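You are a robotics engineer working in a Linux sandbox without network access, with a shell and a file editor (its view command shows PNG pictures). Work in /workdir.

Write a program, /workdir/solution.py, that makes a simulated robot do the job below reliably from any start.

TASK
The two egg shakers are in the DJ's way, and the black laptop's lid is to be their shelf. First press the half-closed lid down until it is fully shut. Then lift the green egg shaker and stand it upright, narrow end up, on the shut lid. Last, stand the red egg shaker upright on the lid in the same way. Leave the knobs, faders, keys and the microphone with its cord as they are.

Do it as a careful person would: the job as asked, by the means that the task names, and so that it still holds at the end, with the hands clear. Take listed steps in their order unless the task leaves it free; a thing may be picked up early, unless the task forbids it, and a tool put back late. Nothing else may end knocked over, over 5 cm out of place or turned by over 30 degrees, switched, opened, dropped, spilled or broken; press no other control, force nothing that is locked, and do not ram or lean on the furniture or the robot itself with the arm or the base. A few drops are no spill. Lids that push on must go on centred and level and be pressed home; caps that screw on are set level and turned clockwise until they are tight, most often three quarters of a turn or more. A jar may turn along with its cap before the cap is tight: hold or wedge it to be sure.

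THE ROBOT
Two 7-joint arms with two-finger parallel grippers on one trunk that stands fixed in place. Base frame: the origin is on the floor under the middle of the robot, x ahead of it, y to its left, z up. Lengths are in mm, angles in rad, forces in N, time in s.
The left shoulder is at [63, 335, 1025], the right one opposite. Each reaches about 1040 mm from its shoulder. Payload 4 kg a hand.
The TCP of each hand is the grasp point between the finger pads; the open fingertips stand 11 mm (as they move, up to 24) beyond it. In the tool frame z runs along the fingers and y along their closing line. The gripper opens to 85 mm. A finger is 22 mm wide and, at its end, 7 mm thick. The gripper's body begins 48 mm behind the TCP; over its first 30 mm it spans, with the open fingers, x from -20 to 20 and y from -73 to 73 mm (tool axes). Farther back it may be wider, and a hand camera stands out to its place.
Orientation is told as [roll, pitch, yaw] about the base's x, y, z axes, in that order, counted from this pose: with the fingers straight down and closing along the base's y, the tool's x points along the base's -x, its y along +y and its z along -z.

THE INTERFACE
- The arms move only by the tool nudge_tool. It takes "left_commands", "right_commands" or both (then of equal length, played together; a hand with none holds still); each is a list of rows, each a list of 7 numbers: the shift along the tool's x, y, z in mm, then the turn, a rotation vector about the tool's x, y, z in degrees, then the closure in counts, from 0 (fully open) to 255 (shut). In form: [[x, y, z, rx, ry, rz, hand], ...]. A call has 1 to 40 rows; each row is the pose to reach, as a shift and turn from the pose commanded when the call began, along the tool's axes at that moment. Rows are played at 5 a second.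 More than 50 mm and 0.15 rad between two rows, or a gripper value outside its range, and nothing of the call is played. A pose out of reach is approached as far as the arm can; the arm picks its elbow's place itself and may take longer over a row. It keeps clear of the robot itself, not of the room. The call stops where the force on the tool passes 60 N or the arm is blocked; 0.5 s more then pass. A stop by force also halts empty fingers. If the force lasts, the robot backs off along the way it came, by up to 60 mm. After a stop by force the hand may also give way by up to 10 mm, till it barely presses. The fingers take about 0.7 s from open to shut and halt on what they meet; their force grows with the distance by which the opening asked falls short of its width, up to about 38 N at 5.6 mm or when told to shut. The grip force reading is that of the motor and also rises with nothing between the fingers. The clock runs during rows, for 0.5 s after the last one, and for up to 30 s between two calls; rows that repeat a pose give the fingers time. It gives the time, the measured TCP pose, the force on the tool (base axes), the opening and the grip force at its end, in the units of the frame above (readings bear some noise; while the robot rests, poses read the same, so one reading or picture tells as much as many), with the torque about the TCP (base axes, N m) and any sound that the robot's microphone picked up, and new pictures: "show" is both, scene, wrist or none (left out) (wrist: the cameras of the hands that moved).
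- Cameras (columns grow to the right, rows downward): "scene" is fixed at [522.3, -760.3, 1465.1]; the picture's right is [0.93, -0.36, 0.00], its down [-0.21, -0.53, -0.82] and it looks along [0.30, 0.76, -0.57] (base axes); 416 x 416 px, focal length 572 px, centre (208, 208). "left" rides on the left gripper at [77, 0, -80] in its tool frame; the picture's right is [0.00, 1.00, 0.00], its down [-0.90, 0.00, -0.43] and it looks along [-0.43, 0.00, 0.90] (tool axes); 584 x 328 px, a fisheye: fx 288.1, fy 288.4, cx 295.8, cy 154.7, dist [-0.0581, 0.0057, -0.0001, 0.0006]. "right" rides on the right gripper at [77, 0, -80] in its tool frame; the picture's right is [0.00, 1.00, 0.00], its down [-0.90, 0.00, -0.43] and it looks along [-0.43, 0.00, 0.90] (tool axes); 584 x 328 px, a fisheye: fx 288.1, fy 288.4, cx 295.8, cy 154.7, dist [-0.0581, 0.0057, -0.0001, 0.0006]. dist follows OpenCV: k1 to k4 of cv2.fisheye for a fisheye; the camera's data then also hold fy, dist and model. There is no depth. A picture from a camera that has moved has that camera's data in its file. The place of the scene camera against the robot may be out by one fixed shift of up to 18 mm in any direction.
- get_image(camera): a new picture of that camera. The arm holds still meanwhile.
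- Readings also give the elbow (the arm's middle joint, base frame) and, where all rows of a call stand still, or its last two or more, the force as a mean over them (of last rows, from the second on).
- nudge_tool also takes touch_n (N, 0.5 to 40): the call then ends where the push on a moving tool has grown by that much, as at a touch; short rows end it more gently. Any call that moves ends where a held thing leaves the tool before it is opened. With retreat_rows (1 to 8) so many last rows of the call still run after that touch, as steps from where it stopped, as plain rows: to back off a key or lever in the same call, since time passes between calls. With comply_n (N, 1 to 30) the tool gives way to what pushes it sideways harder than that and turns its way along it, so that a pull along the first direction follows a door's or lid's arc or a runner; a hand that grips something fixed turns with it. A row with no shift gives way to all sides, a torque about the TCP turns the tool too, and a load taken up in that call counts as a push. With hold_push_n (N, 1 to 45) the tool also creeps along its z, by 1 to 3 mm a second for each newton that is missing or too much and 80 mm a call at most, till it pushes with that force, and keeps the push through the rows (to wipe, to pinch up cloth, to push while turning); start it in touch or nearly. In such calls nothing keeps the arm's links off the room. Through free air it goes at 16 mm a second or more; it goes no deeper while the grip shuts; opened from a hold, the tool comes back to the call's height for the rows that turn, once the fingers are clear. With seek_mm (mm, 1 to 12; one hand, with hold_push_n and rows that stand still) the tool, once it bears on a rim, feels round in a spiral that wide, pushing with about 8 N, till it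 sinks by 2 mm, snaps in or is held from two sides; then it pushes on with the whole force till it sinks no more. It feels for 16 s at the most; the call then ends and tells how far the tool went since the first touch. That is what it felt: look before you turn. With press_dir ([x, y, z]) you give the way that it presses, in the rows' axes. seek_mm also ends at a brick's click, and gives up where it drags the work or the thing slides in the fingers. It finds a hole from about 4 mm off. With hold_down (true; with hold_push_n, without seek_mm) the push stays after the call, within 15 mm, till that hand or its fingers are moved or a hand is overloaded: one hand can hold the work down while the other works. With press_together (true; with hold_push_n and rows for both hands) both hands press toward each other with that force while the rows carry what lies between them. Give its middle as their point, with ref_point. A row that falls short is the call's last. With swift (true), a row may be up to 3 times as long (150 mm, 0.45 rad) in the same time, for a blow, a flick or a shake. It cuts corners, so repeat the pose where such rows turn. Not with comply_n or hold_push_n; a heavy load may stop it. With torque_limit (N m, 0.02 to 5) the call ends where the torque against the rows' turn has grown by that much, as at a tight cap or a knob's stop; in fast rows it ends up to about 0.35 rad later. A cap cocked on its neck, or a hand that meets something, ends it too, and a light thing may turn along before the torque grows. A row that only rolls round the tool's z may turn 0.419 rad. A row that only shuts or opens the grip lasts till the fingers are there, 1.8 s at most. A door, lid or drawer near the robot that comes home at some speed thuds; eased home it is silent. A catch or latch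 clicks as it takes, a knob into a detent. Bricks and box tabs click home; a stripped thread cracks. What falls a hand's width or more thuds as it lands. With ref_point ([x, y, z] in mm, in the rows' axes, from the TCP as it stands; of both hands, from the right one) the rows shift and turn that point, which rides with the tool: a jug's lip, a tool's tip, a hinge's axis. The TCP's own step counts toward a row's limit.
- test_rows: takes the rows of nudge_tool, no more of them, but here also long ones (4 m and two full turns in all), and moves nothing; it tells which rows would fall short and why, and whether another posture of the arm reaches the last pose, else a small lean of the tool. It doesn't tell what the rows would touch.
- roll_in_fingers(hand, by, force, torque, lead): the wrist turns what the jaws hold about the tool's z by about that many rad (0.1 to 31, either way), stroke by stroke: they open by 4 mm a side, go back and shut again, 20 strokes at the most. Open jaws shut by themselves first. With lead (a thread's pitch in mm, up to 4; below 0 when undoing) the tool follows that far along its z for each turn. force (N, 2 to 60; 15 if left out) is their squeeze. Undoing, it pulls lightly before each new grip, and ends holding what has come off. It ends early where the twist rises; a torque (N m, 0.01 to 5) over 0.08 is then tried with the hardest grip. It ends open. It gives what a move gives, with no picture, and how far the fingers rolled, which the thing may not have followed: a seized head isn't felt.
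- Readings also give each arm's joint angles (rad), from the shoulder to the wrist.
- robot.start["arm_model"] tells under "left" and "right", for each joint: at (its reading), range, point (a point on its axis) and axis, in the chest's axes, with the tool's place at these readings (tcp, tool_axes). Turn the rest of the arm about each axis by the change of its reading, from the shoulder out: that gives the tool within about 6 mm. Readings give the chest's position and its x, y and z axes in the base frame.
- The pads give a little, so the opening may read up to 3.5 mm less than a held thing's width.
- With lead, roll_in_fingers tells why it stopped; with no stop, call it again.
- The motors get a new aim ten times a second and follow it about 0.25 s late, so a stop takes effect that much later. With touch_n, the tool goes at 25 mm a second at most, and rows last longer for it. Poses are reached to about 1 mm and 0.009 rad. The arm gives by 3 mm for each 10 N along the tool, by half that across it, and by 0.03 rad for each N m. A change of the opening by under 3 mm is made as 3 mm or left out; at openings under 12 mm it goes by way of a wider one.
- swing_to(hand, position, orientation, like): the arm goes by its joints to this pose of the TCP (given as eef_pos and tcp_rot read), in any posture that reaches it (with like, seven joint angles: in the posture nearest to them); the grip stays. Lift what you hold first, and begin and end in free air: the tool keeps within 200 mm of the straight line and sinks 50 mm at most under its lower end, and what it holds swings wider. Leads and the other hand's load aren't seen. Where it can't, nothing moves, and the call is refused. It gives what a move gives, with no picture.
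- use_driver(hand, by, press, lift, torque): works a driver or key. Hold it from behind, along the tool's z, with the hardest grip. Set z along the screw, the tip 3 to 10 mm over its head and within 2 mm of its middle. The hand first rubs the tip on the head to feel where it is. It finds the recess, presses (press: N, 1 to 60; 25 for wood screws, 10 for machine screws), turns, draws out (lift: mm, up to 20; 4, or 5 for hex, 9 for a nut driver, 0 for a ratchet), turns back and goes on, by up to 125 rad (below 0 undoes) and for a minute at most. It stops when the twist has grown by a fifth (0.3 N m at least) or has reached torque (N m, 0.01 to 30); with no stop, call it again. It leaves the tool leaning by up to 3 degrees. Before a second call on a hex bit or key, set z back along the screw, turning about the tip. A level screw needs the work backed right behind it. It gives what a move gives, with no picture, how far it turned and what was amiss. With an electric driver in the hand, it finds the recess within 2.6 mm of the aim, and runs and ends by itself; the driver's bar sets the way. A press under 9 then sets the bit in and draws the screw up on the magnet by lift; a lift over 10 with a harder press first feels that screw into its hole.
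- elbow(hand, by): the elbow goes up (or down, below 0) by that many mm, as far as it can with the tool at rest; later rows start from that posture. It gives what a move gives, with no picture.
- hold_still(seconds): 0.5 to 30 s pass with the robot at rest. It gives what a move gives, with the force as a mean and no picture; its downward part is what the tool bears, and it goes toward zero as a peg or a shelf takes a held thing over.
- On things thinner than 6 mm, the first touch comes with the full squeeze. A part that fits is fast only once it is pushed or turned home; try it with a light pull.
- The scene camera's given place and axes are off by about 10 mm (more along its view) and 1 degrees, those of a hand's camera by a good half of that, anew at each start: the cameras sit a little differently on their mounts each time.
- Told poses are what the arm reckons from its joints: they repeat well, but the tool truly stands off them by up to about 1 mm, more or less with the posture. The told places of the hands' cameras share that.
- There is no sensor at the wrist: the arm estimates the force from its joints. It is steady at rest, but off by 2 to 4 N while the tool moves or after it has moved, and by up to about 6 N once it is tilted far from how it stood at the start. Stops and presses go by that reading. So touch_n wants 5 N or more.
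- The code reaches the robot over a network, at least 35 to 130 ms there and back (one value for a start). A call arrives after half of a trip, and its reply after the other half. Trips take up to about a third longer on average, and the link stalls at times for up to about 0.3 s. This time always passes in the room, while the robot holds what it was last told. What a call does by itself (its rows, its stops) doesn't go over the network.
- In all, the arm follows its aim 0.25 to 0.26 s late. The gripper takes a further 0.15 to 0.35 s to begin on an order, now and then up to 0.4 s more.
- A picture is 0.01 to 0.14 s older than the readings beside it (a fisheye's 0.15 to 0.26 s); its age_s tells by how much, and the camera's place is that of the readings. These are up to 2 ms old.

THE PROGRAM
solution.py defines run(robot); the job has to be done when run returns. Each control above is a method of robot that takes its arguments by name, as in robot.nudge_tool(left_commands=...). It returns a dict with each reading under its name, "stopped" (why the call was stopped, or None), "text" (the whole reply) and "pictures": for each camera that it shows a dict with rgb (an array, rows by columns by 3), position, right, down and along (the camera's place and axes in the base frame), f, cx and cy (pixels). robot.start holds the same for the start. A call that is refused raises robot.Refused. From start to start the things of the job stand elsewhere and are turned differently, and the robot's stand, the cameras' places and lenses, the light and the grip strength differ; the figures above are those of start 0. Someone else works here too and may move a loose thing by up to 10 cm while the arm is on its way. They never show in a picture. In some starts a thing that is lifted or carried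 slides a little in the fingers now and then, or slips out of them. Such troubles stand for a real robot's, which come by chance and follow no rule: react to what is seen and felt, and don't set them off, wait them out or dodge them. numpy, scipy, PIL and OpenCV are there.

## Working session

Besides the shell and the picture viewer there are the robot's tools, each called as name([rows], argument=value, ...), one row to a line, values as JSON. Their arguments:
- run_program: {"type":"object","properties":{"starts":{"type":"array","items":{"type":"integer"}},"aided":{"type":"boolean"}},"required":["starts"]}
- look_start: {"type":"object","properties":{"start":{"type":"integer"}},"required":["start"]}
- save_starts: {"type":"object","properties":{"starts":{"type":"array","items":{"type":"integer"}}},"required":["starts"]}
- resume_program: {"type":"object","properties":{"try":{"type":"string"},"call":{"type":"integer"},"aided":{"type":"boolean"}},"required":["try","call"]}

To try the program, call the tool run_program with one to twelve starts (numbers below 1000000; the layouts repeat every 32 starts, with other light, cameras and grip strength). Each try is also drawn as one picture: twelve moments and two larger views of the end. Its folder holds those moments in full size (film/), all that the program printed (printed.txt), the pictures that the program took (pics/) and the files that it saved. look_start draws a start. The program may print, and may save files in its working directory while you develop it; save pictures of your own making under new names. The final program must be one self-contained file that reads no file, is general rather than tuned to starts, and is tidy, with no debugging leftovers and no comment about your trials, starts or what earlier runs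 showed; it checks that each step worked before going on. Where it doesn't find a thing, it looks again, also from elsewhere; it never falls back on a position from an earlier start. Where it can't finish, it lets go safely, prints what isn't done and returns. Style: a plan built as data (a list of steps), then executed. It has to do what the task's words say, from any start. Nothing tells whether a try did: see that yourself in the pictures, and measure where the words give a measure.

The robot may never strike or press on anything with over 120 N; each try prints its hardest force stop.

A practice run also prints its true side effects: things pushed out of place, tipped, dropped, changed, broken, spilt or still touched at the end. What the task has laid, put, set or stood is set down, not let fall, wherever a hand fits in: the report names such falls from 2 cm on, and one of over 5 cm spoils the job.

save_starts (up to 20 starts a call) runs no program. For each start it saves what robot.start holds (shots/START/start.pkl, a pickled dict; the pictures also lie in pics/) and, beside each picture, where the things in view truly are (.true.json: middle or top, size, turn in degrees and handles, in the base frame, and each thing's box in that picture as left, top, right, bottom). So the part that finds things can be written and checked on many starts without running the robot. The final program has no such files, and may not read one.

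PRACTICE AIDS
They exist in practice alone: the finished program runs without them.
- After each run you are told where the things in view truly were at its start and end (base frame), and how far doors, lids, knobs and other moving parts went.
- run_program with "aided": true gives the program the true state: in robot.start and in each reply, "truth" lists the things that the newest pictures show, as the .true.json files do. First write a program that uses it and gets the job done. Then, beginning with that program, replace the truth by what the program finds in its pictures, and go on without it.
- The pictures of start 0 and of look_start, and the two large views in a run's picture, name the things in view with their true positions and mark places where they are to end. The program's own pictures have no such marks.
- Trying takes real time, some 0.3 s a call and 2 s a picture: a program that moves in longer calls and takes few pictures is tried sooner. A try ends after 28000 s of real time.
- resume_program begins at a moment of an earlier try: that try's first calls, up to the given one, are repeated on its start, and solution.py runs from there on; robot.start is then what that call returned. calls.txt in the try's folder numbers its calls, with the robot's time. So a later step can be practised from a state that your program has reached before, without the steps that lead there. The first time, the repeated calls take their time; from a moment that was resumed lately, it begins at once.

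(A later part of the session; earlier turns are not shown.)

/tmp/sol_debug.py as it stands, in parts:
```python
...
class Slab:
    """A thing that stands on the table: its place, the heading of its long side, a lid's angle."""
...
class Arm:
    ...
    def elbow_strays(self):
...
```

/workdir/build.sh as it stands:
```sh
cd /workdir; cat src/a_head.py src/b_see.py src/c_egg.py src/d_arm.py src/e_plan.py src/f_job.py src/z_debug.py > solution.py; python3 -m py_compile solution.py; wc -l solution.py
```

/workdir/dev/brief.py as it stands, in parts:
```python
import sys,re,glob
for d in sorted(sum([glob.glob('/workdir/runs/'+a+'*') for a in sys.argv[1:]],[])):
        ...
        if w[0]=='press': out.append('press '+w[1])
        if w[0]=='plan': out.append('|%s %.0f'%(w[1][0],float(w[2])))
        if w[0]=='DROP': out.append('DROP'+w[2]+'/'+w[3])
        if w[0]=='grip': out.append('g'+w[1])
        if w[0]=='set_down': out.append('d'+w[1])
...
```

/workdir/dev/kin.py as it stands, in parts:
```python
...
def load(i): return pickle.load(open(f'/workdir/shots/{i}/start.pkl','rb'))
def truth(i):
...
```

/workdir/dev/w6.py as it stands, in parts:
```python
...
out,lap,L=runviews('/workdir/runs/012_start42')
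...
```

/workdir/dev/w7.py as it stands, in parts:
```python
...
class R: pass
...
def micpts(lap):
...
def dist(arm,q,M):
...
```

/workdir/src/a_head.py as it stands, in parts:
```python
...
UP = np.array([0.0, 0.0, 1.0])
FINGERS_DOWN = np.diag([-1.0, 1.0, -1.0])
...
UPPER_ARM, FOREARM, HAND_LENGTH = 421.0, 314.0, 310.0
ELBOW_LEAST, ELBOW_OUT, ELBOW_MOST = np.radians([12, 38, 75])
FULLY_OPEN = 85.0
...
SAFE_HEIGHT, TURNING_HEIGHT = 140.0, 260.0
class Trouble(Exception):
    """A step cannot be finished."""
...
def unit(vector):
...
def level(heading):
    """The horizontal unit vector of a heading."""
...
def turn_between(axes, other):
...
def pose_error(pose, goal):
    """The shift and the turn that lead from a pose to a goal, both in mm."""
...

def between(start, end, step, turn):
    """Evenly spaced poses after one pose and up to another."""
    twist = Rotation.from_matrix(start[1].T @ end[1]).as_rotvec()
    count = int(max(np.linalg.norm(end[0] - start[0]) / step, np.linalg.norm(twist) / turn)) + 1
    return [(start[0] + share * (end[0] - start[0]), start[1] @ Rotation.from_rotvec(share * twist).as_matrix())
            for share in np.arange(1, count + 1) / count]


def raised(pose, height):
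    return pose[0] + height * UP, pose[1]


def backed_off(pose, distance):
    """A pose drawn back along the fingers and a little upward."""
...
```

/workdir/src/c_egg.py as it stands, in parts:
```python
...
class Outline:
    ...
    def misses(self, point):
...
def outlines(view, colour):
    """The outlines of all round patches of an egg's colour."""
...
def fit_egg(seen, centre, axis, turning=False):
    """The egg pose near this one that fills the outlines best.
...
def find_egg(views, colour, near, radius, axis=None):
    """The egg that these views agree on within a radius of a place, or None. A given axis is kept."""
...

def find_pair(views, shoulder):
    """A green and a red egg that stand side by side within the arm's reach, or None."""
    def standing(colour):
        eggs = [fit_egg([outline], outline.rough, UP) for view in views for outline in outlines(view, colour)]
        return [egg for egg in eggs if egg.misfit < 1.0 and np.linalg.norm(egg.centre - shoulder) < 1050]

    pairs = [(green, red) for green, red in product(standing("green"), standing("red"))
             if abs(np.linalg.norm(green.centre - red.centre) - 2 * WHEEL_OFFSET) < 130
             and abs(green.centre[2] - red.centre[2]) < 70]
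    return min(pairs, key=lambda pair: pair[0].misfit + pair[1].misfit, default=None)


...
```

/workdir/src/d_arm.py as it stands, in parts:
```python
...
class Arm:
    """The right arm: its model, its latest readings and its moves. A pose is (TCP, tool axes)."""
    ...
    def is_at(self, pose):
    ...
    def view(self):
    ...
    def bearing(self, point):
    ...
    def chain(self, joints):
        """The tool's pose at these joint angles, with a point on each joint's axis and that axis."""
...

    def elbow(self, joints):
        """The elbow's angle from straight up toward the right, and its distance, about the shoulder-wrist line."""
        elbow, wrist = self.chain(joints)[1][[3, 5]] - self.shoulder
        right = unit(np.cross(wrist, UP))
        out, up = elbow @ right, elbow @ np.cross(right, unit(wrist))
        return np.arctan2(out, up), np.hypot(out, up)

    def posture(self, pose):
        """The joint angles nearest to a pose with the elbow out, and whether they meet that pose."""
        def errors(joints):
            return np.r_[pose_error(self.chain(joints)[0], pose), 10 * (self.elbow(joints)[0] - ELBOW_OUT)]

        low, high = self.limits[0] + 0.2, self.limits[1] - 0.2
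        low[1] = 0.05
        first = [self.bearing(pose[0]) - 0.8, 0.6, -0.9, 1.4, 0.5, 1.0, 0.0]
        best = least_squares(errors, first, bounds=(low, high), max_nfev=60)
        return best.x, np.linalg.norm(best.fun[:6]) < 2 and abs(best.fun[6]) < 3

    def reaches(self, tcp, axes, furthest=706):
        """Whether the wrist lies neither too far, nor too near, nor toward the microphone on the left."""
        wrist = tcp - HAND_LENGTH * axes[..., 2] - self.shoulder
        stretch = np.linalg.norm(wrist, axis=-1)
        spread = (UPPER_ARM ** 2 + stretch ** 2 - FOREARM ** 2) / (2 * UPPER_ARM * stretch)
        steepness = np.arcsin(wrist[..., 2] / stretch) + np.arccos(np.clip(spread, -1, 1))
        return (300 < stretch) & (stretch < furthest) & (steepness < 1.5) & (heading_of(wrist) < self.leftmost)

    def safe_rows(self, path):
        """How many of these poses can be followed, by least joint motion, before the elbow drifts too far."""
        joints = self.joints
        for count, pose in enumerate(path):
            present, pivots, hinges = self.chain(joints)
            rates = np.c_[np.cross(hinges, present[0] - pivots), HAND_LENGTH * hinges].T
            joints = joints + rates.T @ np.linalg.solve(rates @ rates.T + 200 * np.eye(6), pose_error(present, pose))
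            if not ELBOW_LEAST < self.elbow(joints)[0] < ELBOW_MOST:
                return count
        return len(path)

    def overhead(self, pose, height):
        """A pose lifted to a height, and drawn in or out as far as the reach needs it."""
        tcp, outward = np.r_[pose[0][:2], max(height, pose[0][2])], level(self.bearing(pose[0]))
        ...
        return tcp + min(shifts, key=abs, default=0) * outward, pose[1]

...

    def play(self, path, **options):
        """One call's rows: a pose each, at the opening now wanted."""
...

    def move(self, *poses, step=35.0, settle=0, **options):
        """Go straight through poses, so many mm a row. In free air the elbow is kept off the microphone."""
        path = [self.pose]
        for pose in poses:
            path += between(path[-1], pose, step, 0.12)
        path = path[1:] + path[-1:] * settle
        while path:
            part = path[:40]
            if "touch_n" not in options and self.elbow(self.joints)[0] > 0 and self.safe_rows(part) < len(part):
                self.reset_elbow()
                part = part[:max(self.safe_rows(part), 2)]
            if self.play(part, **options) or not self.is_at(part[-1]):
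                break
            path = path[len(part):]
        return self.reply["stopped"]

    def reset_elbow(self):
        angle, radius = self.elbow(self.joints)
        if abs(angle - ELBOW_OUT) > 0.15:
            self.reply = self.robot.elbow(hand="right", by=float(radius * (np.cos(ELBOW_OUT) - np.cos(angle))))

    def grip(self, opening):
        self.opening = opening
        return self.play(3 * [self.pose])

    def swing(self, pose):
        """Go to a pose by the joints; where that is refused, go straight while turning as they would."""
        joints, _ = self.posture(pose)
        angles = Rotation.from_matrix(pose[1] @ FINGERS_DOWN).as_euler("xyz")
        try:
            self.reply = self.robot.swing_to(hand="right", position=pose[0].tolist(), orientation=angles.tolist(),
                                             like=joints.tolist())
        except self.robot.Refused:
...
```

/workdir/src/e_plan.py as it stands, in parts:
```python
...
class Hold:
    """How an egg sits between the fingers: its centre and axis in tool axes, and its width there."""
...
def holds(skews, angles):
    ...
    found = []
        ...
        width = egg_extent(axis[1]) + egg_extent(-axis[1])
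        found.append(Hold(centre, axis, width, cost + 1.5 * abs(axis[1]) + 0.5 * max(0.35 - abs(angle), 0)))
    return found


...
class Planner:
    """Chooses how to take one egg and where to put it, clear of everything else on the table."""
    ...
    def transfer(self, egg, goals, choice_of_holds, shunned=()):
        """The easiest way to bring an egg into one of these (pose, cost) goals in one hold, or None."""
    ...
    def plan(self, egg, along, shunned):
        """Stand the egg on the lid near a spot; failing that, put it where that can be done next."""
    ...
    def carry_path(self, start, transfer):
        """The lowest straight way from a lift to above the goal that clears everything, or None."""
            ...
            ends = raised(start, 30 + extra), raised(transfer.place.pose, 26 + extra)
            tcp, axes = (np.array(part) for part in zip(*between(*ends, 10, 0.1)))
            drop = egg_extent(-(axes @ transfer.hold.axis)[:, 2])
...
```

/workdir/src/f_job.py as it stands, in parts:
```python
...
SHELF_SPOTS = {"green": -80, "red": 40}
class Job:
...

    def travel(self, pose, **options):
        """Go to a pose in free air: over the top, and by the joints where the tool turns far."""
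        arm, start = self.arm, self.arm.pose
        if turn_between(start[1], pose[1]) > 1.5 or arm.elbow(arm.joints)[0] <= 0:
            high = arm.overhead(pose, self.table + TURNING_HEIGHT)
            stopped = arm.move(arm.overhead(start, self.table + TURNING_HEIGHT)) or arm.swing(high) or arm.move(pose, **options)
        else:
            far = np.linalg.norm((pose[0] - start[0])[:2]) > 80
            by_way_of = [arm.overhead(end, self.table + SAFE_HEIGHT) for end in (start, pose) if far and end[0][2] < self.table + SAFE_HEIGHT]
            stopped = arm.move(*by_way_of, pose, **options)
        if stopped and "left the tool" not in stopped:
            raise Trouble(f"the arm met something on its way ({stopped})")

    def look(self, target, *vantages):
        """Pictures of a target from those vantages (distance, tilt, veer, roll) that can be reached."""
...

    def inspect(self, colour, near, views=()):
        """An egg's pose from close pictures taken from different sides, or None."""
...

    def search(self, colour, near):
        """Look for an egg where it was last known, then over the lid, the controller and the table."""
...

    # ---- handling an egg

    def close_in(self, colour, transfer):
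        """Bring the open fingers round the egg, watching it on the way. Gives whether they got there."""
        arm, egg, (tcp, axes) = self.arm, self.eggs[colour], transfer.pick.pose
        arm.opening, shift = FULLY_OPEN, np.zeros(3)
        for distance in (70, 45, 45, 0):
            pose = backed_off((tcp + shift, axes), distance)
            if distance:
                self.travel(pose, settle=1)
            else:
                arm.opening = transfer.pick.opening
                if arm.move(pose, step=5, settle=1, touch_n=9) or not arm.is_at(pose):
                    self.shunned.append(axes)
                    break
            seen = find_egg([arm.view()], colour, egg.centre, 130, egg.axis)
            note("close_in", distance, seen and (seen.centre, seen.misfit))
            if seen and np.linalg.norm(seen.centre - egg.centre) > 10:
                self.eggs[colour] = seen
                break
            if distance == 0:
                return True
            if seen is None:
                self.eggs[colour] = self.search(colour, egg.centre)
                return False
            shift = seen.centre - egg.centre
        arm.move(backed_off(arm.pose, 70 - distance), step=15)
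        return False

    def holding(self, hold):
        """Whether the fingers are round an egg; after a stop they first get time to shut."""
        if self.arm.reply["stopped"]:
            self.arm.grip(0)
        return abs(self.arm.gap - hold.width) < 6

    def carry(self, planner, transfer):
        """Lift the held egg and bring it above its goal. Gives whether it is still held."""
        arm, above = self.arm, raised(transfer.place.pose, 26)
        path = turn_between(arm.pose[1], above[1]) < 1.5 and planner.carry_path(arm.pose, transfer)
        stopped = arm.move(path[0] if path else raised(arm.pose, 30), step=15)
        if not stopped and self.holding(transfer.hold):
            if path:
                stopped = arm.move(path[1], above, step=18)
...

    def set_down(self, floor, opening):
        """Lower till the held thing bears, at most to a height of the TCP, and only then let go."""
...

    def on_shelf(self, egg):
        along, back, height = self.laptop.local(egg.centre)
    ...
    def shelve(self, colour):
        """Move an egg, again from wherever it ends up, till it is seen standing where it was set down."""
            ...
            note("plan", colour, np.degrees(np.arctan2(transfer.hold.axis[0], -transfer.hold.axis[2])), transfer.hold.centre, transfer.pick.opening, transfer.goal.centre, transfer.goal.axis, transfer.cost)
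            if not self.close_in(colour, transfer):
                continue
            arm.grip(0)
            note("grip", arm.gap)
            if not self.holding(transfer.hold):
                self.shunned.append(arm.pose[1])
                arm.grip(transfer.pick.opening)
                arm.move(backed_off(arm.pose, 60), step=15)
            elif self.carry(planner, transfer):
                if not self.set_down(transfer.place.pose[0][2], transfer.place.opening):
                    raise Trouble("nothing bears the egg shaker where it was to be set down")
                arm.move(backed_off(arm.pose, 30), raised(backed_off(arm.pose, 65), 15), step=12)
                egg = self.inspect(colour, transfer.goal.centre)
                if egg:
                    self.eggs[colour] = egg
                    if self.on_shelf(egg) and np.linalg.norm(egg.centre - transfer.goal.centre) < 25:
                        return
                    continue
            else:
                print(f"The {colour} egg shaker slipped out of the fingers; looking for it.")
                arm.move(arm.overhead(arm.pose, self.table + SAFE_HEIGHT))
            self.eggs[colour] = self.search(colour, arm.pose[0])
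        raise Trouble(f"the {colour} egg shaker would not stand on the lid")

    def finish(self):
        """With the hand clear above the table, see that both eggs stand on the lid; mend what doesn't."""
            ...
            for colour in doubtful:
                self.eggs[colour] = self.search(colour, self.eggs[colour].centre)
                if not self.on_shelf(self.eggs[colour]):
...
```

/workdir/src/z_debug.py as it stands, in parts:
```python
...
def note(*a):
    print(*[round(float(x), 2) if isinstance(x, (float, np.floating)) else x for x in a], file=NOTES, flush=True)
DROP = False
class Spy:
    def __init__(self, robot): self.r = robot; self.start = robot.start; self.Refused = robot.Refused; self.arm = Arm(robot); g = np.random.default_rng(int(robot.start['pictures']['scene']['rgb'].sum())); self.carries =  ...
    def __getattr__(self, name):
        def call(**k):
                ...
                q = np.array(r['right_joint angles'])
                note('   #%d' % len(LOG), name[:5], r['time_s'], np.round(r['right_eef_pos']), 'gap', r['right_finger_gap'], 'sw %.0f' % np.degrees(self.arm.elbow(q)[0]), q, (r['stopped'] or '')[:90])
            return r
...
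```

```bash
cd /workdir; grep -h -B2 -A1 "elbow" runs/012*/notes.txt | grep -v -e inspect -e close_in -e plan | cut -c1-115; python3 - <<'E'
import pickle
L=pickle.load(open('runs/012_start42/log.pkl','rb'))
n,k,r=L[62]; print(k,[l for l in r['text'].split('\n') if 'elbow' in l or not ':' in l]); print([l for l in L[60][2]['text'].split('\n') if 'elbow' in l])
E
```

```text
   #62 nudge 93.1 [ 495. -699.  945.] gap 85.1 sw 19 [-1.36  0.51 -0.66  2.03  0.72 -0.02 -0.27] 
   #63 elbow 98.1 [ 495. -699.  945.] gap 85.1 sw -31 [-0.14  0.59  1.05  2.07  1.42 -0.84 -1.25] 
   #64 nudge 99.1 [ 510. -679.  943.] gap 85.1 sw -32 [ 0.08  0.58  1.08  2.11  1.32 -0.57 -1.47] 
--
   #96 nudge 168.9 [ 426. -577.  924.] gap 84.7 sw 20 [-0.76  0.94 -0.41  1.03  0.24  1.85 -0.17] 
   #98 elbow 170.5 [ 426. -577.  924.] gap 84.7 sw 37 [-0.87  1.01 -0.73  1.03  0.43  1.9  -0.33] 
   #99 nudge 172.7 [ 373. -546. 1066.] gap 84.7 sw 13 [-1.56  0.19 -1.11  1.7   0.19  1.21 -0.07] 
   #101 elbow 174.9 [ 373. -546. 1066.] gap 84.7 sw 46 [-1.7   0.55 -1.68  1.7   0.62  1.39 -0.53] 
   #102 nudge 176.3 [ 363. -537.  984.] gap 84.7 sw 40 [-1.75  0.53 -1.61  2.    0.73  1.05 -0.74] 
--
   #125 nudge 198.1 [ 429. -579.  921.] gap 85.1 sw 18 [-0.7   1.   -0.34  0.92  0.23  1.96 -0.16] 
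   #127 elbow 199.7 [ 429. -579.  921.] gap 84.7 sw 35 [-0.81  1.07 -0.67  0.92  0.42  2.   -0.32] 
   #128 nudge 202.1 [ 381. -551. 1068.] gap 84.7 sw 13 [-1.46  0.2  -1.01  1.67  0.19  1.22 -0.07] 
   #130 elbow 204.3 [ 381. -552. 1067.] gap 84.7 sw 44 [-1.66  0.54 -1.62  1.67  0.61  1.39 -0.5 ] 
   #131 nudge 205.7 [ 363. -538.  982.] gap 84.7 sw 39 [-1.74  0.52 -1.59  2.    0.71  1.04 -0.73] 
--
   #142 nudge 215.8 [ 426. -576.  923.] gap 84.7 sw 23 [-0.78  0.95 -0.47  1.03  0.28  1.85 -0.21] 
   #144 elbow 217.2 [ 426. -576.  923.] gap 84.7 sw 36 [-0.87  1.01 -0.73  1.03  0.43  1.9  -0.34] 
   #145 nudge 219.4 [ 372. -547. 1067.] gap 84.7 sw 12 [-1.56  0.18 -1.09  1.71  0.17  1.21 -0.04] 
   #147 elbow 221.7 [ 372. -547. 1067.] gap 84.7 sw 33 [-1.73  0.41 -1.52  1.7   0.46  1.3  -0.34] 
   #148 nudge 223.1 [ 364. -536.  985.] gap 84.7 sw 27 [-1.74  0.37 -1.45  2.    0.53  0.94 -0.54] 
--
   #64 elbow 104.9 [ 808. -137.  954.] gap 84.9 sw 38 [-0.11  0.91 -0.83  1.29  1.34  0.68 -1.03] 
   #65 nudge 106.0 [ 870. -126.  927.] gap 84.9 sw 42 [ 0.    1.07 -0.81  1.    1.31  0.77 -1.  ] 
--
   #103 nudge 155.9 [ 595. -177.  949.] gap 84.9 sw 20 [-0.43  0.49 -0.7   2.07  0.62 -0.04 -0.16] 
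   #104 elbow 161.0 [ 594. -177.  949.] gap 84.9 sw 35 [-0.64  0.65 -1.09  2.06 -1.37 -0.26  1.91] 
   #105 nudge 162.4 [ 584. -142.  945.] gap 84.9 sw 37 [-0.36  0.66 -1.13  2.08 -1.34 -0.72  1.43] 
--
REFUSED swing
   #120 nudge 191.6 [ 944. -118. 1061.] gap 38.4 sw 14 [ 0.28  0.97 -0.25  0.85  1.35  0.57 -1.32] 
   #121 elbow 193.3 [ 944. -118. 1061.] gap 38.4 sw 38 [ 0.14  1.05 -0.72  0.84  1.73  0.76 -1.34] 
   #122 nudge 195.9 [ 942. -118.  887.] gap 38.4 sw 32 [ 0.15  1.24 -0.57  0.98  2.08  0.69 -1.82] 
--
   #60 nudge 97.8 [ 806. -270.  947.] gap 85.3 sw 54 [-0.6   1.06 -1.1   1.3   0.79  0.53  0.2 ] 
   #62 elbow 100.0 [ 805. -269.  947.] gap 85.3 sw 39 [-0.52  0.94 -0.84  1.31  0.3   0.44  0.53] 
   #63 nudge 101.2 [ 796. -234.  951.] gap 85.3 sw 14 [-0.11  0.72 -0.32  1.47  0.24  0.22  0.02] 
   #64 elbow 104.2 [ 796. -232.  951.] gap 85.3 sw 37 [-0.37  0.86 -0.83  1.45  1.21  0.43 -0.73] 
   #65 nudge 105.4 [ 789. -207.  954.] gap 85.3 sw 25 [-0.12  0.77 -0.6   1.44  1.19  0.52 -1.05] 
--
   #89 nudge 154.6 [ 588. -233.  950.] gap 85.3 sw 17 [-0.5   0.43 -0.65  2.13  0.72 -0.08 -0.29] 
   #90 elbow 159.7 [ 590. -234.  950.] gap 85.3 sw 35 [-0.77  0.62 -1.1   2.12 -1.26 -0.25  1.78] 
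   #91 nudge 161.1 [ 582. -199.  945.] gap 85.3 sw 36 [-0.48  0.63 -1.14  2.13 -1.32 -0.72  1.37] 
--
REFUSED swing
   #106 nudge 194.3 [ 944. -192. 1060.] gap 39.7 sw 12 [ 0.22  0.93 -0.2   0.93  1.35  0.55 -1.38] 
   #107 elbow 196.1 [ 944. -191. 1061.] gap 39.7 sw 38 [ 0.04  1.03 -0.74  0.92  1.76  0.79 -1.39] 
   #108 nudge 198.7 [ 944. -190.  886.] gap 39.3 sw 35 [ 0.05  1.23 -0.62  1.04  2.15  0.75 -1.87] 
{'hand': 'right', 'by': -46.90196230088221} ['left_elbow: [314.0, 142.1, 1303.0]', 'right_elbow: [296.0, -373.0, 1371.0]']
[]
```

```bash
cd /workdir; cat > solution.py <<'E'
def run(robot):
    o=[0.0,0.524,-2.775]; like=[0.173,0.902,-0.673,0.659,0.623,1.173,-0.217]
    for p in ([788,-52,1060],[788,-52,1000],[775,-56,1060],[760,-62,1060],[730,-72,1060],[760,-62,1060],[788,-52,1060],[800,-48,1060],[788,-52,1000]):
        try:
            r=robot.swing_to(hand='right',position=p,orientation=o,like=like); print('ok',p,r['right_joint angles'],r['right_finger_gap'],r['time_s'])
        except robot.Refused as e: print('refused',p,e)
E
```

```text
(no output)
```

resume_program(try="009_start39", call=57)

```text
start 39: the program ran to its end; ended at 90 s after 9 calls; force stops 0; side effects: shaker tipped; shaker is still touched; picture: runs/013_start39/film.png
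truly, at the start (base frame, mm): laptop lid middle [913.0, -52.0, 885.0], turned to 30.0 degrees (shut 0.0, open 116.0); egg shaker middle [631.0, -139.0, 879.0], turned -3.0 degrees; laptop middle [902.0, -62.0, 810.0], turned -45.0 degrees; egg shaker middle [842.0, -316.0, 879.0], turned -65.0 degrees; jog wheel cover middle [452.0, 20.0, 800.0], turned 110.0 degrees; mixer channel one fader middle [558.0, 250.0, 880.0], slid to 57.0 (shut 0.0, open 60.0); mixer channel two fader middle [577.0, 228.0, 879.0], slid to 54.0 (shut 0.0, open 60.0); twist tie middle [543.0, 124.0, 802.0], turned -135.0 degrees; mixer channel three fader middle [599.0, 210.0, 880.0], slid to 57.0 (shut 0.0, open 60.0); controller left play key middle [538.0, -207.0, 837.0], slid to -0.0 (shut 0.0, open 2.0); mixer channel four fader middle [619.0, 190.0, 880.0], slid to 57.0 (shut 0.0, open 60.0); controller left cue key middle [558.0, -225.0, 837.0], slid to -0.0 (shut 0.0, open 2.0); mixer channel one pan knob middle [587.0, 278.0, 886.0], turned to 135.0 degrees (shut 0.0, open 270.0); controller left pad one middle [560.0, -184.0, 837.0], slid to -0.0 (shut 0.0, open 2.0); jog wheel cover middle [455.0, -95.0, 800.0], turned -153.0 degrees; mixer channel five fader middle [639.0, 170.0, 880.0], slid to 57.0 (shut 0.0, open 60.0)
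truly, at the end (base frame, mm): laptop lid middle [901.0, -64.0, 826.0], turned to -0.0 degrees (shut 0.0, open 116.0); egg shaker middle [686.0, -56.0, 1056.0], turned 97.0 degrees; laptop middle [902.0, -62.0, 810.0], turned -45.0 degrees; egg shaker middle [842.0, -317.0, 879.0], turned -65.0 degrees; mixer main fader middle [692.0, 37.0, 873.0], slid to -0.0 (shut 0.0, open 60.0); mixer echo return fader middle [661.0, 68.0, 873.0], slid to -0.0 (shut 0.0, open 60.0); mixer monitor fader middle [645.0, 84.0, 873.0], slid to -0.0 (shut 0.0, open 60.0); left jog wheel middle [650.0, -151.0, 844.0], turned to -1.2 degrees (shut 0.0, open 360.0); controller left gain knob middle [742.0, -172.0, 846.0], turned to 135.0 degrees (shut 0.0, open 270.0); controller left treble knob middle [724.0, -190.0, 846.0], turned to 135.0 degrees (shut 0.0, open 270.0); drumstick middle [722.0, -65.0, 807.0], turned 134.0 degrees; drumstick middle [723.0, -86.0, 807.0], turned 134.0 degrees; controller left bass knob middle [707.0, -207.0, 846.0], turned to 135.0 degrees (shut 0.0, open 270.0); controller browse knob middle [767.0, -200.0, 845.0], turned to 0.0 degrees (shut 0.0, open 270.0); controller left filter knob middle [689.0, -225.0, 846.0], turned to 135.0 degrees (shut 0.0, open 270.0); mixer channel six fader middle [659.0, 149.0, 880.0], slid to 57.0 (shut 0.0, open 60.0)
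truly, parts that move: laptop lid turns from 0 (shut) to 116 (open) degrees: 30 at the start, -0 to 30 on the way, -0 at the end; mixer channel one fader slides from 0 (shut) to 60 (open) mm: 57 at the start, 57 to 57 on the way, 57 at the end; mixer channel two fader slides from 0 (shut) to 60 (open) mm: 54 at the start, 54 to 54 on the way, 54 at the end; mixer channel three fader slides from 0 (shut) to 60 (open) mm: 57 at the start, 57 to 57 on the way, 57 at the end; controller left play key slides from 0 (shut) to 2 (open) mm: -0 at the start, -0 to -0 on the way, -0 at the end; mixer channel four fader slides from 0 (shut) to 60 (open) mm: 57 at the start, 57 to 57 on the way, 57 at the end; controller left cue key slides from 0 (shut) to 2 (open) mm: -0 at the start, -0 to -0 on the way, -0 at the end; mixer channel one pan knob turns from 0 (shut) to 270 (open) degrees: 135 at the start, 135 to 135 on the way, 135 at the end
refused [788, -52, 1060] it found no way there; nothing moved
refused [788, -52, 1000] it found no way there; nothing moved
refused [775, -56, 1060] it found no way there; nothing moved
refused [760, -62, 1060] it found no way there; nothing moved
refused [730, -72, 1060] it found no way there; nothing moved
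refused [760, -62, 1060] it found no way there; nothing moved
refused [788, -52, 1060] it found no way there; nothing moved
refused [800, -48, 1060] it found no way there; nothing moved
refused [788, -52, 1000] it found no way there; nothing moved
```

```bash
cd /workdir; cat > solution.py <<'E'
def run(robot):
    o=[0.0,0.524,-2.775]; like=[0.173,0.902,-0.673,0.659,0.623,1.173,-0.217]
    for p in ([700,-100,1060],[700,-160,1060],[730,-72,1100],[700,-100,1100],[680,-120,1150],[700,-200,1100]):
        try:
            r=robot.swing_to(hand='right',position=p,orientation=o,like=like); print('ok',p,r['right_joint angles'],r['right_finger_gap'],r['time_s'])
            break
        except robot.Refused as e: print('refused',p,e)
    for p in ([730,-72,1060],[788,-52,1060],[788,-52,1000]):
        try:
            r=robot.swing_to(hand='right',position=p,orientation=o,like=like); print('ok',p,r['right_joint angles'],r['right_finger_gap'],r['time_s'])
        except robot.Refused as e: print('refused',p,e)
E
```

```text
(no output)
```

resume_program(try="009_start39", call=57)

```text
start 39: the program ran to its end; ended at 102 s after 4 calls; force stops 0; side effects: shaker is still touched; picture: runs/014_start39/film.png
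truly, at the start (base frame, mm): laptop lid middle [913.0, -52.0, 885.0], turned to 30.0 degrees (shut 0.0, open 116.0); egg shaker middle [631.0, -139.0, 879.0], turned -3.0 degrees; laptop middle [902.0, -62.0, 810.0], turned -45.0 degrees; egg shaker middle [842.0, -316.0, 879.0], turned -65.0 degrees; jog wheel cover middle [452.0, 20.0, 800.0], turned 110.0 degrees; mixer channel one fader middle [558.0, 250.0, 880.0], slid to 57.0 (shut 0.0, open 60.0); mixer channel two fader middle [577.0, 228.0, 879.0], slid to 54.0 (shut 0.0, open 60.0); twist tie middle [543.0, 124.0, 802.0], turned -135.0 degrees; mixer channel three fader middle [599.0, 210.0, 880.0], slid to 57.0 (shut 0.0, open 60.0); controller left play key middle [538.0, -207.0, 837.0], slid to -0.0 (shut 0.0, open 2.0); mixer channel four fader middle [619.0, 190.0, 880.0], slid to 57.0 (shut 0.0, open 60.0); controller left cue key middle [558.0, -225.0, 837.0], slid to -0.0 (shut 0.0, open 2.0); mixer channel one pan knob middle [587.0, 278.0, 886.0], turned to 135.0 degrees (shut 0.0, open 270.0); controller left pad one middle [560.0, -184.0, 837.0], slid to -0.0 (shut 0.0, open 2.0); jog wheel cover middle [455.0, -95.0, 800.0], turned -153.0 degrees; mixer channel five fader middle [639.0, 170.0, 880.0], slid to 57.0 (shut 0.0, open 60.0)
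truly, at the end (base frame, mm): laptop lid middle [901.0, -64.0, 826.0], turned to -0.0 degrees (shut 0.0, open 116.0); egg shaker middle [790.0, -51.0, 995.0], turned -148.0 degrees; laptop middle [902.0, -62.0, 810.0], turned -45.0 degrees; egg shaker middle [842.0, -317.0, 879.0], turned -65.0 degrees; mixer main fader middle [692.0, 37.0, 873.0], slid to -0.0 (shut 0.0, open 60.0); controller left gain knob middle [742.0, -172.0, 846.0], turned to 135.0 degrees (shut 0.0, open 270.0); drumstick middle [722.0, -65.0, 807.0], turned 134.0 degrees; drumstick middle [723.0, -86.0, 807.0], turned 134.0 degrees; controller browse knob middle [767.0, -200.0, 845.0], turned to 0.0 degrees (shut 0.0, open 270.0); controller left treble knob middle [724.0, -190.0, 846.0], turned to 135.0 degrees (shut 0.0, open 270.0); mixer echo return fader middle [661.0, 68.0, 873.0], slid to -0.0 (shut 0.0, open 60.0); controller cord middle [749.0, -153.0, 803.0]; left jog wheel middle [650.0, -151.0, 844.0], turned to -1.2 degrees (shut 0.0, open 360.0); controller right gain knob middle [796.0, -225.0, 846.0], turned to 135.0 degrees (shut 0.0, open 270.0); controller master knob middle [746.0, -221.0, 846.0], turned to 135.0 degrees (shut 0.0, open 270.0); controller left bass knob middle [707.0, -207.0, 846.0], turned to 135.0 degrees (shut 0.0, open 270.0)
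truly, parts that move: laptop lid turns from 0 (shut) to 116 (open) degrees: 30 at the start, -0 to 30 on the way, -0 at the end; mixer channel one fader slides from 0 (shut) to 60 (open) mm: 57 at the start, 57 to 57 on the way, 57 at the end; mixer channel two fader slides from 0 (shut) to 60 (open) mm: 54 at the start, 54 to 54 on the way, 54 at the end; mixer channel three fader slides from 0 (shut) to 60 (open) mm: 57 at the start, 57 to 57 on the way, 57 at the end; controller left play key slides from 0 (shut) to 2 (open) mm: -0 at the start, -0 to -0 on the way, -0 at the end; mixer channel four fader slides from 0 (shut) to 60 (open) mm: 57 at the start, 57 to 57 on the way, 57 at the end; controller left cue key slides from 0 (shut) to 2 (open) mm: -0 at the start, -0 to -0 on the way, -0 at the end; mixer channel one pan knob turns from 0 (shut) to 270 (open) degrees: 135 at the start, 135 to 135 on the way, 135 at the end
ok [700, -100, 1060] [0.148, 0.567, -0.349, 1.206, 0.265, 0.878, -0.147] 41.2 97.3
ok [730, -72, 1060] [0.213, 0.663, -0.328, 1.037, 0.284, 0.953, -0.162] 41.2 98.6
ok [788, -52, 1060] [0.171, 0.904, -0.686, 0.66, 0.637, 1.176, -0.218] 41.2 100.4
ok [788, -52, 1000] [0.147, 0.906, -0.62, 0.843, 0.614, 0.993, -0.272] 41.2 101.7
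```

```bash
cd /workdir; cat > dev/w8.py <<'E'
exec(open('/workdir/dev/w7.py').read().split("if __name__")[0])
rows=[]
for d in sorted(sum([glob.glob('/workdir/runs/'+a+'*') for a in sys.argv[1:]],[])):
    n=int(d.split('start')[1])%32; r=R(); r.start=kin.load(n); arm=Arm(r); T=kin.truth(n)
    lap=[t for t in T if t['name']=='laptop'][0]; lap=Slab(np.r_[lap['centre'][:2],800.],np.radians(lap['yaw'])); M=micpts(lap)
    wheel=lap.origin+Rotation.from_rotvec([0,0,lap.yaw+np.pi/4]).apply([-252,-89,0]); left=level(arm.bearing(wheel)+.2+np.pi/2)
    L=pickle.load(open(d+'/log.pkl','rb')); out=[]
    for i,(nm,k,rep) in enumerate(L):
        if nm=='get_image' or i<2: continue
        q=np.array(rep['right_joint angles']); P=arm.chain(q)[1]
        out.append((round((P[3]-arm.shoulder)@left),round((P[5]-arm.shoulder)@left),round(dist(arm,q,M)[0]),round(np.degrees(arm.elbow(q)[0])),i+1))
    print(d[14:],'mic plane %.0f'%((M-arm.shoulder)@left).min(),' '.join('e%d,w%d,c%d,s%d#%d'%o for o in sorted(out)[::-1][:3]))
E
python3 dev/w8.py 006 007 008 011 012
```

```text
006_start2 mic plane 76 e-111,w-229,c211,s-2#42 e-122,w-89,c119,s45#33 e-124,w-88,c112,s43#38
007_start1 mic plane 92 e-130,w-89,c134,s46#42 e-138,w-99,c146,s47#38 e-139,w-126,c152,s43#15
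007_start10 mic plane 108 e-75,w-44,c111,s13#23 e-79,w-141,c131,s15#5 e-89,w-45,c111,s15#27
007_start35 mic plane 64 e-93,w-211,c173,s-4#41 e-113,w-77,c98,s43#33 e-114,w-77,c103,s42#34
007_start50 mic plane 99 e-73,w-209,c261,s-2#43 e-78,w-210,c241,s-10#41 e-87,w-87,c164,s10#23
007_start58 mic plane 95 e-131,w-86,c145,s44#37 e-132,w-122,c146,s43#15 e-139,w-82,c148,s42#33
007_start62 mic plane 95 e-127,w-83,c142,s43#37 e-131,w-123,c144,s43#15 e-135,w-82,c145,s42#33
008_start33 mic plane 92 e-118,w-93,c129,s39#56 e-121,w-91,c132,s40#52 e-123,w-91,c135,s39#53
008_start34 mic plane 76 e-64,w-82,c95,s5#25 e-84,w-83,c99,s10#23 e-97,w-202,c185,s-2#66
008_start36 mic plane 72 e-121,w-76,c113,s42#37 e-122,w-79,c113,s44#33 e-125,w-78,c114,s42#36
008_start37 mic plane 72 e8,w-40,c42,s-5#45 e-22,w-39,c51,s2#47 e-39,w-99,c63,s-5#63
011_start38 mic plane 72 e-47,w-149,c139,s-6#157 e-48,w-148,c140,s-5#85 e-50,w-148,c141,s-4#133
011_start39 mic plane 92 e59,w-65,c-19,s-24#132 e56,w-66,c-16,s-23#133 e55,w-66,c-14,s-23#134
011_start40 mic plane 92 e-61,w-127,c99,s-2#87 e-67,w-136,c81,s-3#85 e-68,w-129,c106,s1#115
011_start41 mic plane 92 e41,w-33,c67,s-9#71 e4,w-33,c70,s-3#69 e-31,w-43,c60,s2#46
012_start39 mic plane 92 e-127,w-86,c141,s41#58 e-137,w-80,c144,s39#57 e-137,w-84,c144,s41#54
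012_start42 mic plane 108 e149,w-58,c5,s-37#67 e122,w-58,c-19,s-31#65 e106,w-93,c-17,s-32#64
012_start43 mic plane 92 e-77,w-85,c99,s8#82 e-90,w-101,c112,s14#120 e-93,w-132,c134,s7#62
012_start44 mic plane 72 e-62,w-71,c106,s15#83 e-64,w-82,c61,s18#82 e-72,w-79,c108,s19#78
```

```bash
cd /workdir; python3 - <<'E'
def sub(f,a,b):
    s=open(f).read(); assert s.count(a)==1,(f,a,s.count(a)); open(f,'w').write(s.replace(a,b))
def cut(f,a,b,new):
    s=open(f).read(); i=s.index(a); j=s.index(b,i) if b else len(s); open(f,'w').write(s[:i]+new+s[j:])
D='src/d_arm.py'
cut(D,'    def elbow(self','    def reaches','''    def posture(self, pose):
        """The joint angles nearest to a pose with the elbow up and to the right, and whether they meet it."""
        def errors(joints):
            present, pivots, _ = self.chain(joints)
            elbow, wrist = pivots[[3, 5]] - self.shoulder
            right = unit(np.cross(wrist, UP))
            swivel = np.arctan2(elbow @ right, elbow @ np.cross(right, unit(wrist)))
            return np.r_[pose_error(present, pose), 10 * (swivel - ELBOW_OUT)]

        low, high = self.limits[0] + 0.2, self.limits[1] - 0.2
        low[1] = 0.05
        first = [self.bearing(pose[0]) - 0.8, 0.6, -0.9, 1.4, 0.5, 1.0, 0.0]
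        best = least_squares(errors, first, bounds=(low, high), max_nfev=60)
        return best.x, np.linalg.norm(best.fun[:6]) < 2 and abs(best.fun[6]) < 3

''')
cut(D,'    def safe_rows','    def overhead','''    def elbow_strays(self, *poses):
        """Whether following these poses by least joint motion would bring the elbow near the microphone."""
        joints = self.joints
        for pose in through([self.pose, *poses], 35):
            present, pivots, hinges = self.chain(joints)
            if (pivots[3] - self.shoulder) @ level(self.leftmost + np.pi / 2) > -20:
                return True
            rates = np.c_[np.cross(hinges, present[0] - pivots), HAND_LENGTH * hinges]
            joints = joints + rates @ np.linalg.solve(rates.T @ rates + 200 * np.eye(6), pose_error(present, pose))
        return False

''')
cut(D,'    def play(self',None,'''    def move(self, *poses, step=35.0, settle=0, **options):
        """Go straight through poses, so many mm a row, at the opening now wanted."""
        path = through([self.pose, *poses], step) + [poses[-1]] * settle
        closure = 3 * (FULLY_OPEN - self.opening)
        while path:
            (tcp, axes), part, path = self.pose, path[:40], path[40:]
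            rows = [np.r_[(place - tcp) @ axes, Rotation.from_matrix(axes.T @ turn).as_rotvec(degrees=True), closure]
                    for place, turn in part]
            self.reply = self.robot.nudge_tool(right_commands=np.array(rows).tolist(), **options)
            if self.reply["stopped"] or not self.is_at(part[-1]):
                break
        return self.reply["stopped"]

    def grip(self, opening):
        self.opening = opening
        return self.move(self.pose, settle=2)

    def swing(self, pose):
        """Go to a pose by the joints. Where that is refused, make most of the way in rows first."""
        joints, _ = self.posture(pose)
        angles = Rotation.from_matrix(pose[1] @ FINGERS_DOWN).as_euler("xyz")
        goal = dict(hand="right", position=pose[0].tolist(), orientation=angles.tolist(), like=joints.tolist())
        try:
            self.reply = self.robot.swing_to(**goal)
        except self.robot.Refused:
            note("REFUSED swing")
            way = zip(np.linspace(self.pose[0], pose[0], 6), np.linspace(self.joints, joints, 6))
            if not self.move(*[(tcp, self.chain(posture)[0][1]) for tcp, posture in way][1:]):
                with suppress(self.robot.Refused):
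                    self.reply = self.robot.swing_to(**goal)
        return self.reply["stopped"]
''')
H='src/a_head.py'
sub(H,'ELBOW_LEAST, ELBOW_OUT, ELBOW_MOST = np.radians([12, 38, 75])','ELBOW_OUT = np.radians(40)')
cut(H,'def between(start','def raised','''def through(poses, step, turn=0.12):
    """The straight way from the first of these poses through the others, in even steps and turns."""
    path = []
    for (start, axes), (end, end_axes) in zip(poses, poses[1:]):
        twist = Rotation.from_matrix(axes.T @ end_axes).as_rotvec()
        count = int(max(np.linalg.norm(end - start) / step, np.linalg.norm(twist) / turn)) + 1
        path += [(start + share * (end - start), axes @ Rotation.from_rotvec(share * twist).as_matrix())
                 for share in np.arange(1, count + 1) / count]
    return path


''')
P='src/e_plan.py'
sub(P,'zip(*between(*ends, 10, 0.1))','zip(*through(ends, 10))')
sub(P,'''        found.append(Hold(centre, axis, width, cost + 1.5 * abs(axis[1]) + 0.5 * max(0.35 - abs(angle), 0)))''',
'''        insecure = 2.5 * np.sin(2 * skew) ** 2 + 1.2 * abs(np.sin(skew)) + 0.5 * max(0.35 - abs(angle), 0)
        found.append(Hold(centre, axis, width, cost + insecure))''')
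J='src/f_job.py'
cut(J,'    def travel(self','    def look(','''    def travel(self, pose, **options):
        """Go to a pose in free air: over the top, and by the joints where tool or elbow have far to turn."""
        arm, ends, floor = self.arm, (self.arm.pose, pose), self.table + SAFE_HEIGHT
        far = np.linalg.norm((pose[0] - ends[0][0])[:2]) > 80
        by_way_of = [arm.overhead(end, floor) for end in ends if far and end[0][2] < floor]
        if turn_between(ends[0][1], pose[1]) > 1.5 or arm.elbow_strays(*by_way_of, pose):
            lift, high = (arm.overhead(end, self.table + TURNING_HEIGHT) for end in ends)
            stopped = arm.move(lift) or arm.swing(high) or arm.move(*by_way_of[1:], pose, **options)
        else:
            stopped = arm.move(*by_way_of, pose, **options)
        if stopped and "left the tool" not in stopped:
            raise Trouble(f"the arm met something on its way ({stopped})")

''')
sub(J,'arm.move(*by_way_of[1:], pose, **options)','arm.move(pose, **options)')
cut(J,'    def inspect(self','    def search(','''    def inspect(self, colour, near):
        """An egg's pose from close pictures taken from different sides, or None."""
        views, best = [], None
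        for vantage in ((210, 0.3, 0.0), (210, 0.8, 0.45), (220, 0.5, 0.8), (260, 0.6, 0.1)):
            views += self.look(near, vantage)
            egg = find_egg(views, colour, near, 130)
            if egg and len(egg.seen) >= 2:
                best = egg
                note("inspect", colour, egg.centre, egg.axis, egg.misfit, len(egg.seen))
                if egg.misfit < 0.5:
                    break
        return best

''')
cut(J,'    def close_in(self','    def set_down(','''    def close_in(self, colour, transfer):
        """Bring the open fingers round the egg, watching it on the way. Gives whether they got there."""
        arm, egg, (tcp, axes) = self.arm, self.eggs[colour], transfer.pick.pose
        arm.opening, shift = FULLY_OPEN, np.zeros(3)
        for distance in (70, 45, 45):
            self.travel(backed_off((tcp + shift, axes), distance), settle=1)
            shift = egg_shift(arm.view(), colour, egg)
            note("close_in", distance, shift)
            if shift is None or np.linalg.norm(shift) > 10:
                break
        else:
            arm.opening = transfer.pick.opening
            if arm.move((tcp + shift, axes), step=5, settle=1, touch_n=9) or not arm.is_at((tcp + shift, axes)):
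                self.shunned.append(axes)
            else:
                shift = egg_shift(arm.view(), colour, egg)
                note("close_in", 0, shift)
                if shift is None or np.linalg.norm(shift) < 12:
                    return True
        arm.move(backed_off((arm.pose[0] + distance * 0, axes), 60), step=15)
        return False

    def holding(self):
        """Whether an egg is between the shut fingers; after a stop they first get time to come to rest."""
        if self.arm.reply["stopped"]:
            self.arm.grip(0)
        return self.arm.gap > 25

    def carry(self, planner, transfer):
        """Lift the held egg and bring it above its goal. Gives whether it is still held."""
        arm, above = self.arm, raised(transfer.place.pose, 26)
        path = planner.carry_path(arm.pose, transfer)
        straight = path and turn_between(arm.pose[1], above[1]) < 1.5 and not arm.elbow_strays(*path, above)
        stopped = arm.move(path[0] if straight else raised(arm.pose, 30), step=15)
        if not stopped and self.holding():
            stopped = arm.move(path[1], above, step=18) if straight else self.travel(above, step=18)
        if stopped and self.holding():
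            raise Trouble(f"the egg shaker met something on its way ({stopped})")
        return self.holding()

''')
sub(J,'(arm.pose[0] + distance * 0, axes)','arm.pose')
cut(J,'            if not self.close_in(colour','        raise Trouble(f"the {colour} egg shaker would not','''            if not self.close_in(colour, transfer):
                self.eggs[colour] = self.locate(colour, self.eggs[colour].centre)
                continue
            arm.grip(0)
            note("grip", arm.gap)
            near = self.eggs[colour].centre
            if abs(arm.gap - transfer.hold.width) > 6:
                self.shunned.append(arm.pose[1])
                arm.grip(transfer.pick.opening)
                arm.move(backed_off(arm.pose, 60), step=15)
            elif self.carry(planner, transfer):
                near = transfer.goal.centre
                if not self.set_down(transfer.place.pose[0][2], transfer.place.opening):
                    raise Trouble("nothing bears the egg shaker where it was to be set down")
                arm.move(backed_off(arm.pose, 30), raised(backed_off(arm.pose, 65), 15), step=12)
                self.eggs[colour] = egg = self.locate(colour, near)
                if self.on_shelf(egg) and np.linalg.norm(egg.centre - near) < 25:
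                    return
                continue
            else:
                print(f"The {colour} egg shaker slipped out of the fingers; looking for it.")
                arm.move(arm.overhead(arm.pose, self.table + SAFE_HEIGHT))
                near = np.r_[arm.pose[0][:2], self.table + 50]
            self.eggs[colour] = self.locate(colour, near)
''')
sub(J,'''    # ---- handling an egg''','''    def locate(self, colour, near):
        return self.inspect(colour, near) or self.search(colour, near)

    # ---- handling an egg''')
sub(J,'self.eggs[colour] = self.search(colour, self.eggs[colour].centre)','self.eggs[colour] = self.locate(colour, self.eggs[colour].centre)')
sub('src/c_egg.py','def find_pair(','''def egg_shift(view, colour, egg):
    """How far one picture shows an egg from where it is thought to be, or None if it doesn't show it."""
    outline = min(outlines(view, colour), key=lambda each: each.misses(egg.centre), default=None)
    if outline is None or outline.misses(egg.centre) > 130:
        return None
    seen, sight = fit_egg([outline], outline.rough, egg.axis), unit(egg.centre - view.at)
    shift = seen.centre - egg.centre
    # Glare eats into an outline, whose size then tells little about the distance.
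    return shift if seen.misfit < 0.7 else shift - (shift @ sight) * sight


def find_pair(''')
Z='src/z_debug.py'
sub(Z,"'sw %.0f' % np.degrees(self.arm.elbow(q)[0])","'sw %.0f' % swivel(self.arm, q)")
sub(Z,"DROP = False\n","""def swivel(arm, q):
    elbow, wrist = arm.chain(q)[1][[3, 5]] - arm.shoulder; right = unit(np.cross(wrist, UP))
    return np.degrees(np.arctan2(elbow @ right, elbow @ np.cross(right, unit(wrist))))
DROP = False
""")
E
sh build.sh; grep -n "between(" solution.py | grep -v turn_between; sed -n '/def shelve/,/def finish/p' src/f_job.py
```

```text
1095 solution.py
    def shelve(self, colour):
        """Move an egg, again from wherever it ends up, till it is seen standing where it was set down."""
        arm, self.shunned = self.arm, []
        for _ in range(10):
            others = [egg for name, egg in self.eggs.items() if name != colour]
            planner = Planner(arm, self.deck, self.laptop, others)
            transfer = planner.plan(self.eggs[colour], SHELF_SPOTS[colour], self.shunned)
            if transfer is None:
                raise Trouble(f"the fingers cannot get at the {colour} egg shaker")
            note("plan", colour, np.degrees(np.arctan2(transfer.hold.axis[0], -transfer.hold.axis[2])), transfer.hold.centre, transfer.pick.opening, transfer.goal.centre, transfer.goal.axis, transfer.cost)
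            if not self.close_in(colour, transfer):
                self.eggs[colour] = self.locate(colour, self.eggs[colour].centre)
                continue
            arm.grip(0)
            note("grip", arm.gap)
            near = self.eggs[colour].centre
            if abs(arm.gap - transfer.hold.width) > 6:
                self.shunned.append(arm.pose[1])
                arm.grip(transfer.pick.opening)
                arm.move(backed_off(arm.pose, 60), step=15)
            elif self.carry(planner, transfer):
                near = transfer.goal.centre
                if not self.set_down(transfer.place.pose[0][2], transfer.place.opening):
                    raise Trouble("nothing bears the egg shaker where it was to be set down")
                arm.move(backed_off(arm.pose, 30), raised(backed_off(arm.pose, 65), 15), step=12)
                self.eggs[colour] = egg = self.locate(colour, near)
                if self.on_shelf(egg) and np.linalg.norm(egg.centre - near) < 25:
                    return
                continue
            else:
                print(f"The {colour} egg shaker slipped out of the fingers; looking for it.")
                arm.move(arm.overhead(arm.pose, self.table + SAFE_HEIGHT))
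                near = np.r_[arm.pose[0][:2], self.table + 50]
            self.eggs[colour] = self.locate(colour, near)
        raise Trouble(f"the {colour} egg shaker would not stand on the lid")

    def finish(self):
```

```bash
cd /workdir; python3 - <<'E'
def sub(f,a,b):
    s=open(f).read(); assert s.count(a)==1,(f,a,s.count(a)); open(f,'w').write(s.replace(a,b))
def cut(f,a,b,new):
    s=open(f).read(); i=s.index(a); j=s.index(b,i) if b else len(s); open(f,'w').write(s[:i]+new+s[j:])
J='src/f_job.py'
cut(J,'    def shelve(self','    def finish(','''    def shelve(self, colour):
        """Move an egg, again from wherever it ends up, till it is seen standing where it was set down."""
        self.shunned = []
        for _ in range(10):
            others = [egg for name, egg in self.eggs.items() if name != colour]
            planner = Planner(self.arm, self.deck, self.laptop, others)
            transfer = planner.plan(self.eggs[colour], SHELF_SPOTS[colour], self.shunned)
            if transfer is None:
                raise Trouble(f"the fingers cannot get at the {colour} egg shaker")
            note("plan", colour, np.degrees(np.arctan2(transfer.hold.axis[0], -transfer.hold.axis[2])), transfer.hold.axis[1], transfer.pick.opening, transfer.goal.centre, transfer.goal.axis, transfer.cost)
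            placed, near = self.shift_egg(colour, planner, transfer)
            self.eggs[colour] = egg = self.locate(colour, near)
            if placed and self.on_shelf(egg) and np.linalg.norm(egg.centre - near) < 25:
                return
        raise Trouble(f"the {colour} egg shaker would not stand on the lid")

''')
sub(J,'    def on_shelf(self','''    def move_egg(self, colour, planner, transfer):
        """Take an egg and set it down at its goal. Gives whether that was done, and where to look for it."""
        arm = self.arm
        if not self.close_in(colour, transfer):
            return False, self.eggs[colour].centre
        arm.grip(0)
        note("grip", arm.gap)
        if abs(arm.gap - transfer.hold.width) > 6:
            self.shunned.append(arm.pose[1])
            arm.grip(transfer.pick.opening)
            arm.move(backed_off(arm.pose, 60), step=15)
            return False, self.eggs[colour].centre
        if not self.carry(planner, transfer):
            print(f"The {colour} egg shaker slipped out of the fingers; looking for it.")
            arm.move(arm.overhead(arm.pose, self.table + SAFE_HEIGHT))
            return False, np.r_[arm.pose[0][:2], self.table + 50]
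        if not self.set_down(transfer.place.pose[0][2], transfer.place.opening):
            raise Trouble("nothing bears the egg shaker where it was to be set down")
        arm.move(backed_off(arm.pose, 30), raised(backed_off(arm.pose, 65), 15), step=12)
        return True, transfer.goal.centre

    def on_shelf(self''')
sub(J,'self.shift_egg(','self.move_egg(')
s=open('dev/brief.py').read().replace("out.append('|%s %.0f'%(w[1][0],float(w[2])))","out.append('|%s %.0f/%s'%(w[1][0],float(w[2]),w[3]))").replace("        if w[0]=='grip'","        if w[0]=='REFUSED': out.append('REF')\n        if w[0]=='close_in' and w[-1]!='None' and np.linalg.norm([float(x) for x in re.findall(r'-?[\\d.]+',l)[1:]])>4: out.append('c'+w[1]+':%.0f'%np.linalg.norm([float(x) for x in re.findall(r'-?[\\d.]+',l)[1:]]))\n        if w[0]=='grip'").replace("import sys,re,glob","import sys,re,glob,numpy as np")
open('dev/brief.py','w').write(s)
E
sh build.sh; sed -i 's/^DROP = False/DROP = True/' solution.py; python3 -m pyflakes solution.py 2>/dev/null | head
```

```text
1096 solution.py
```

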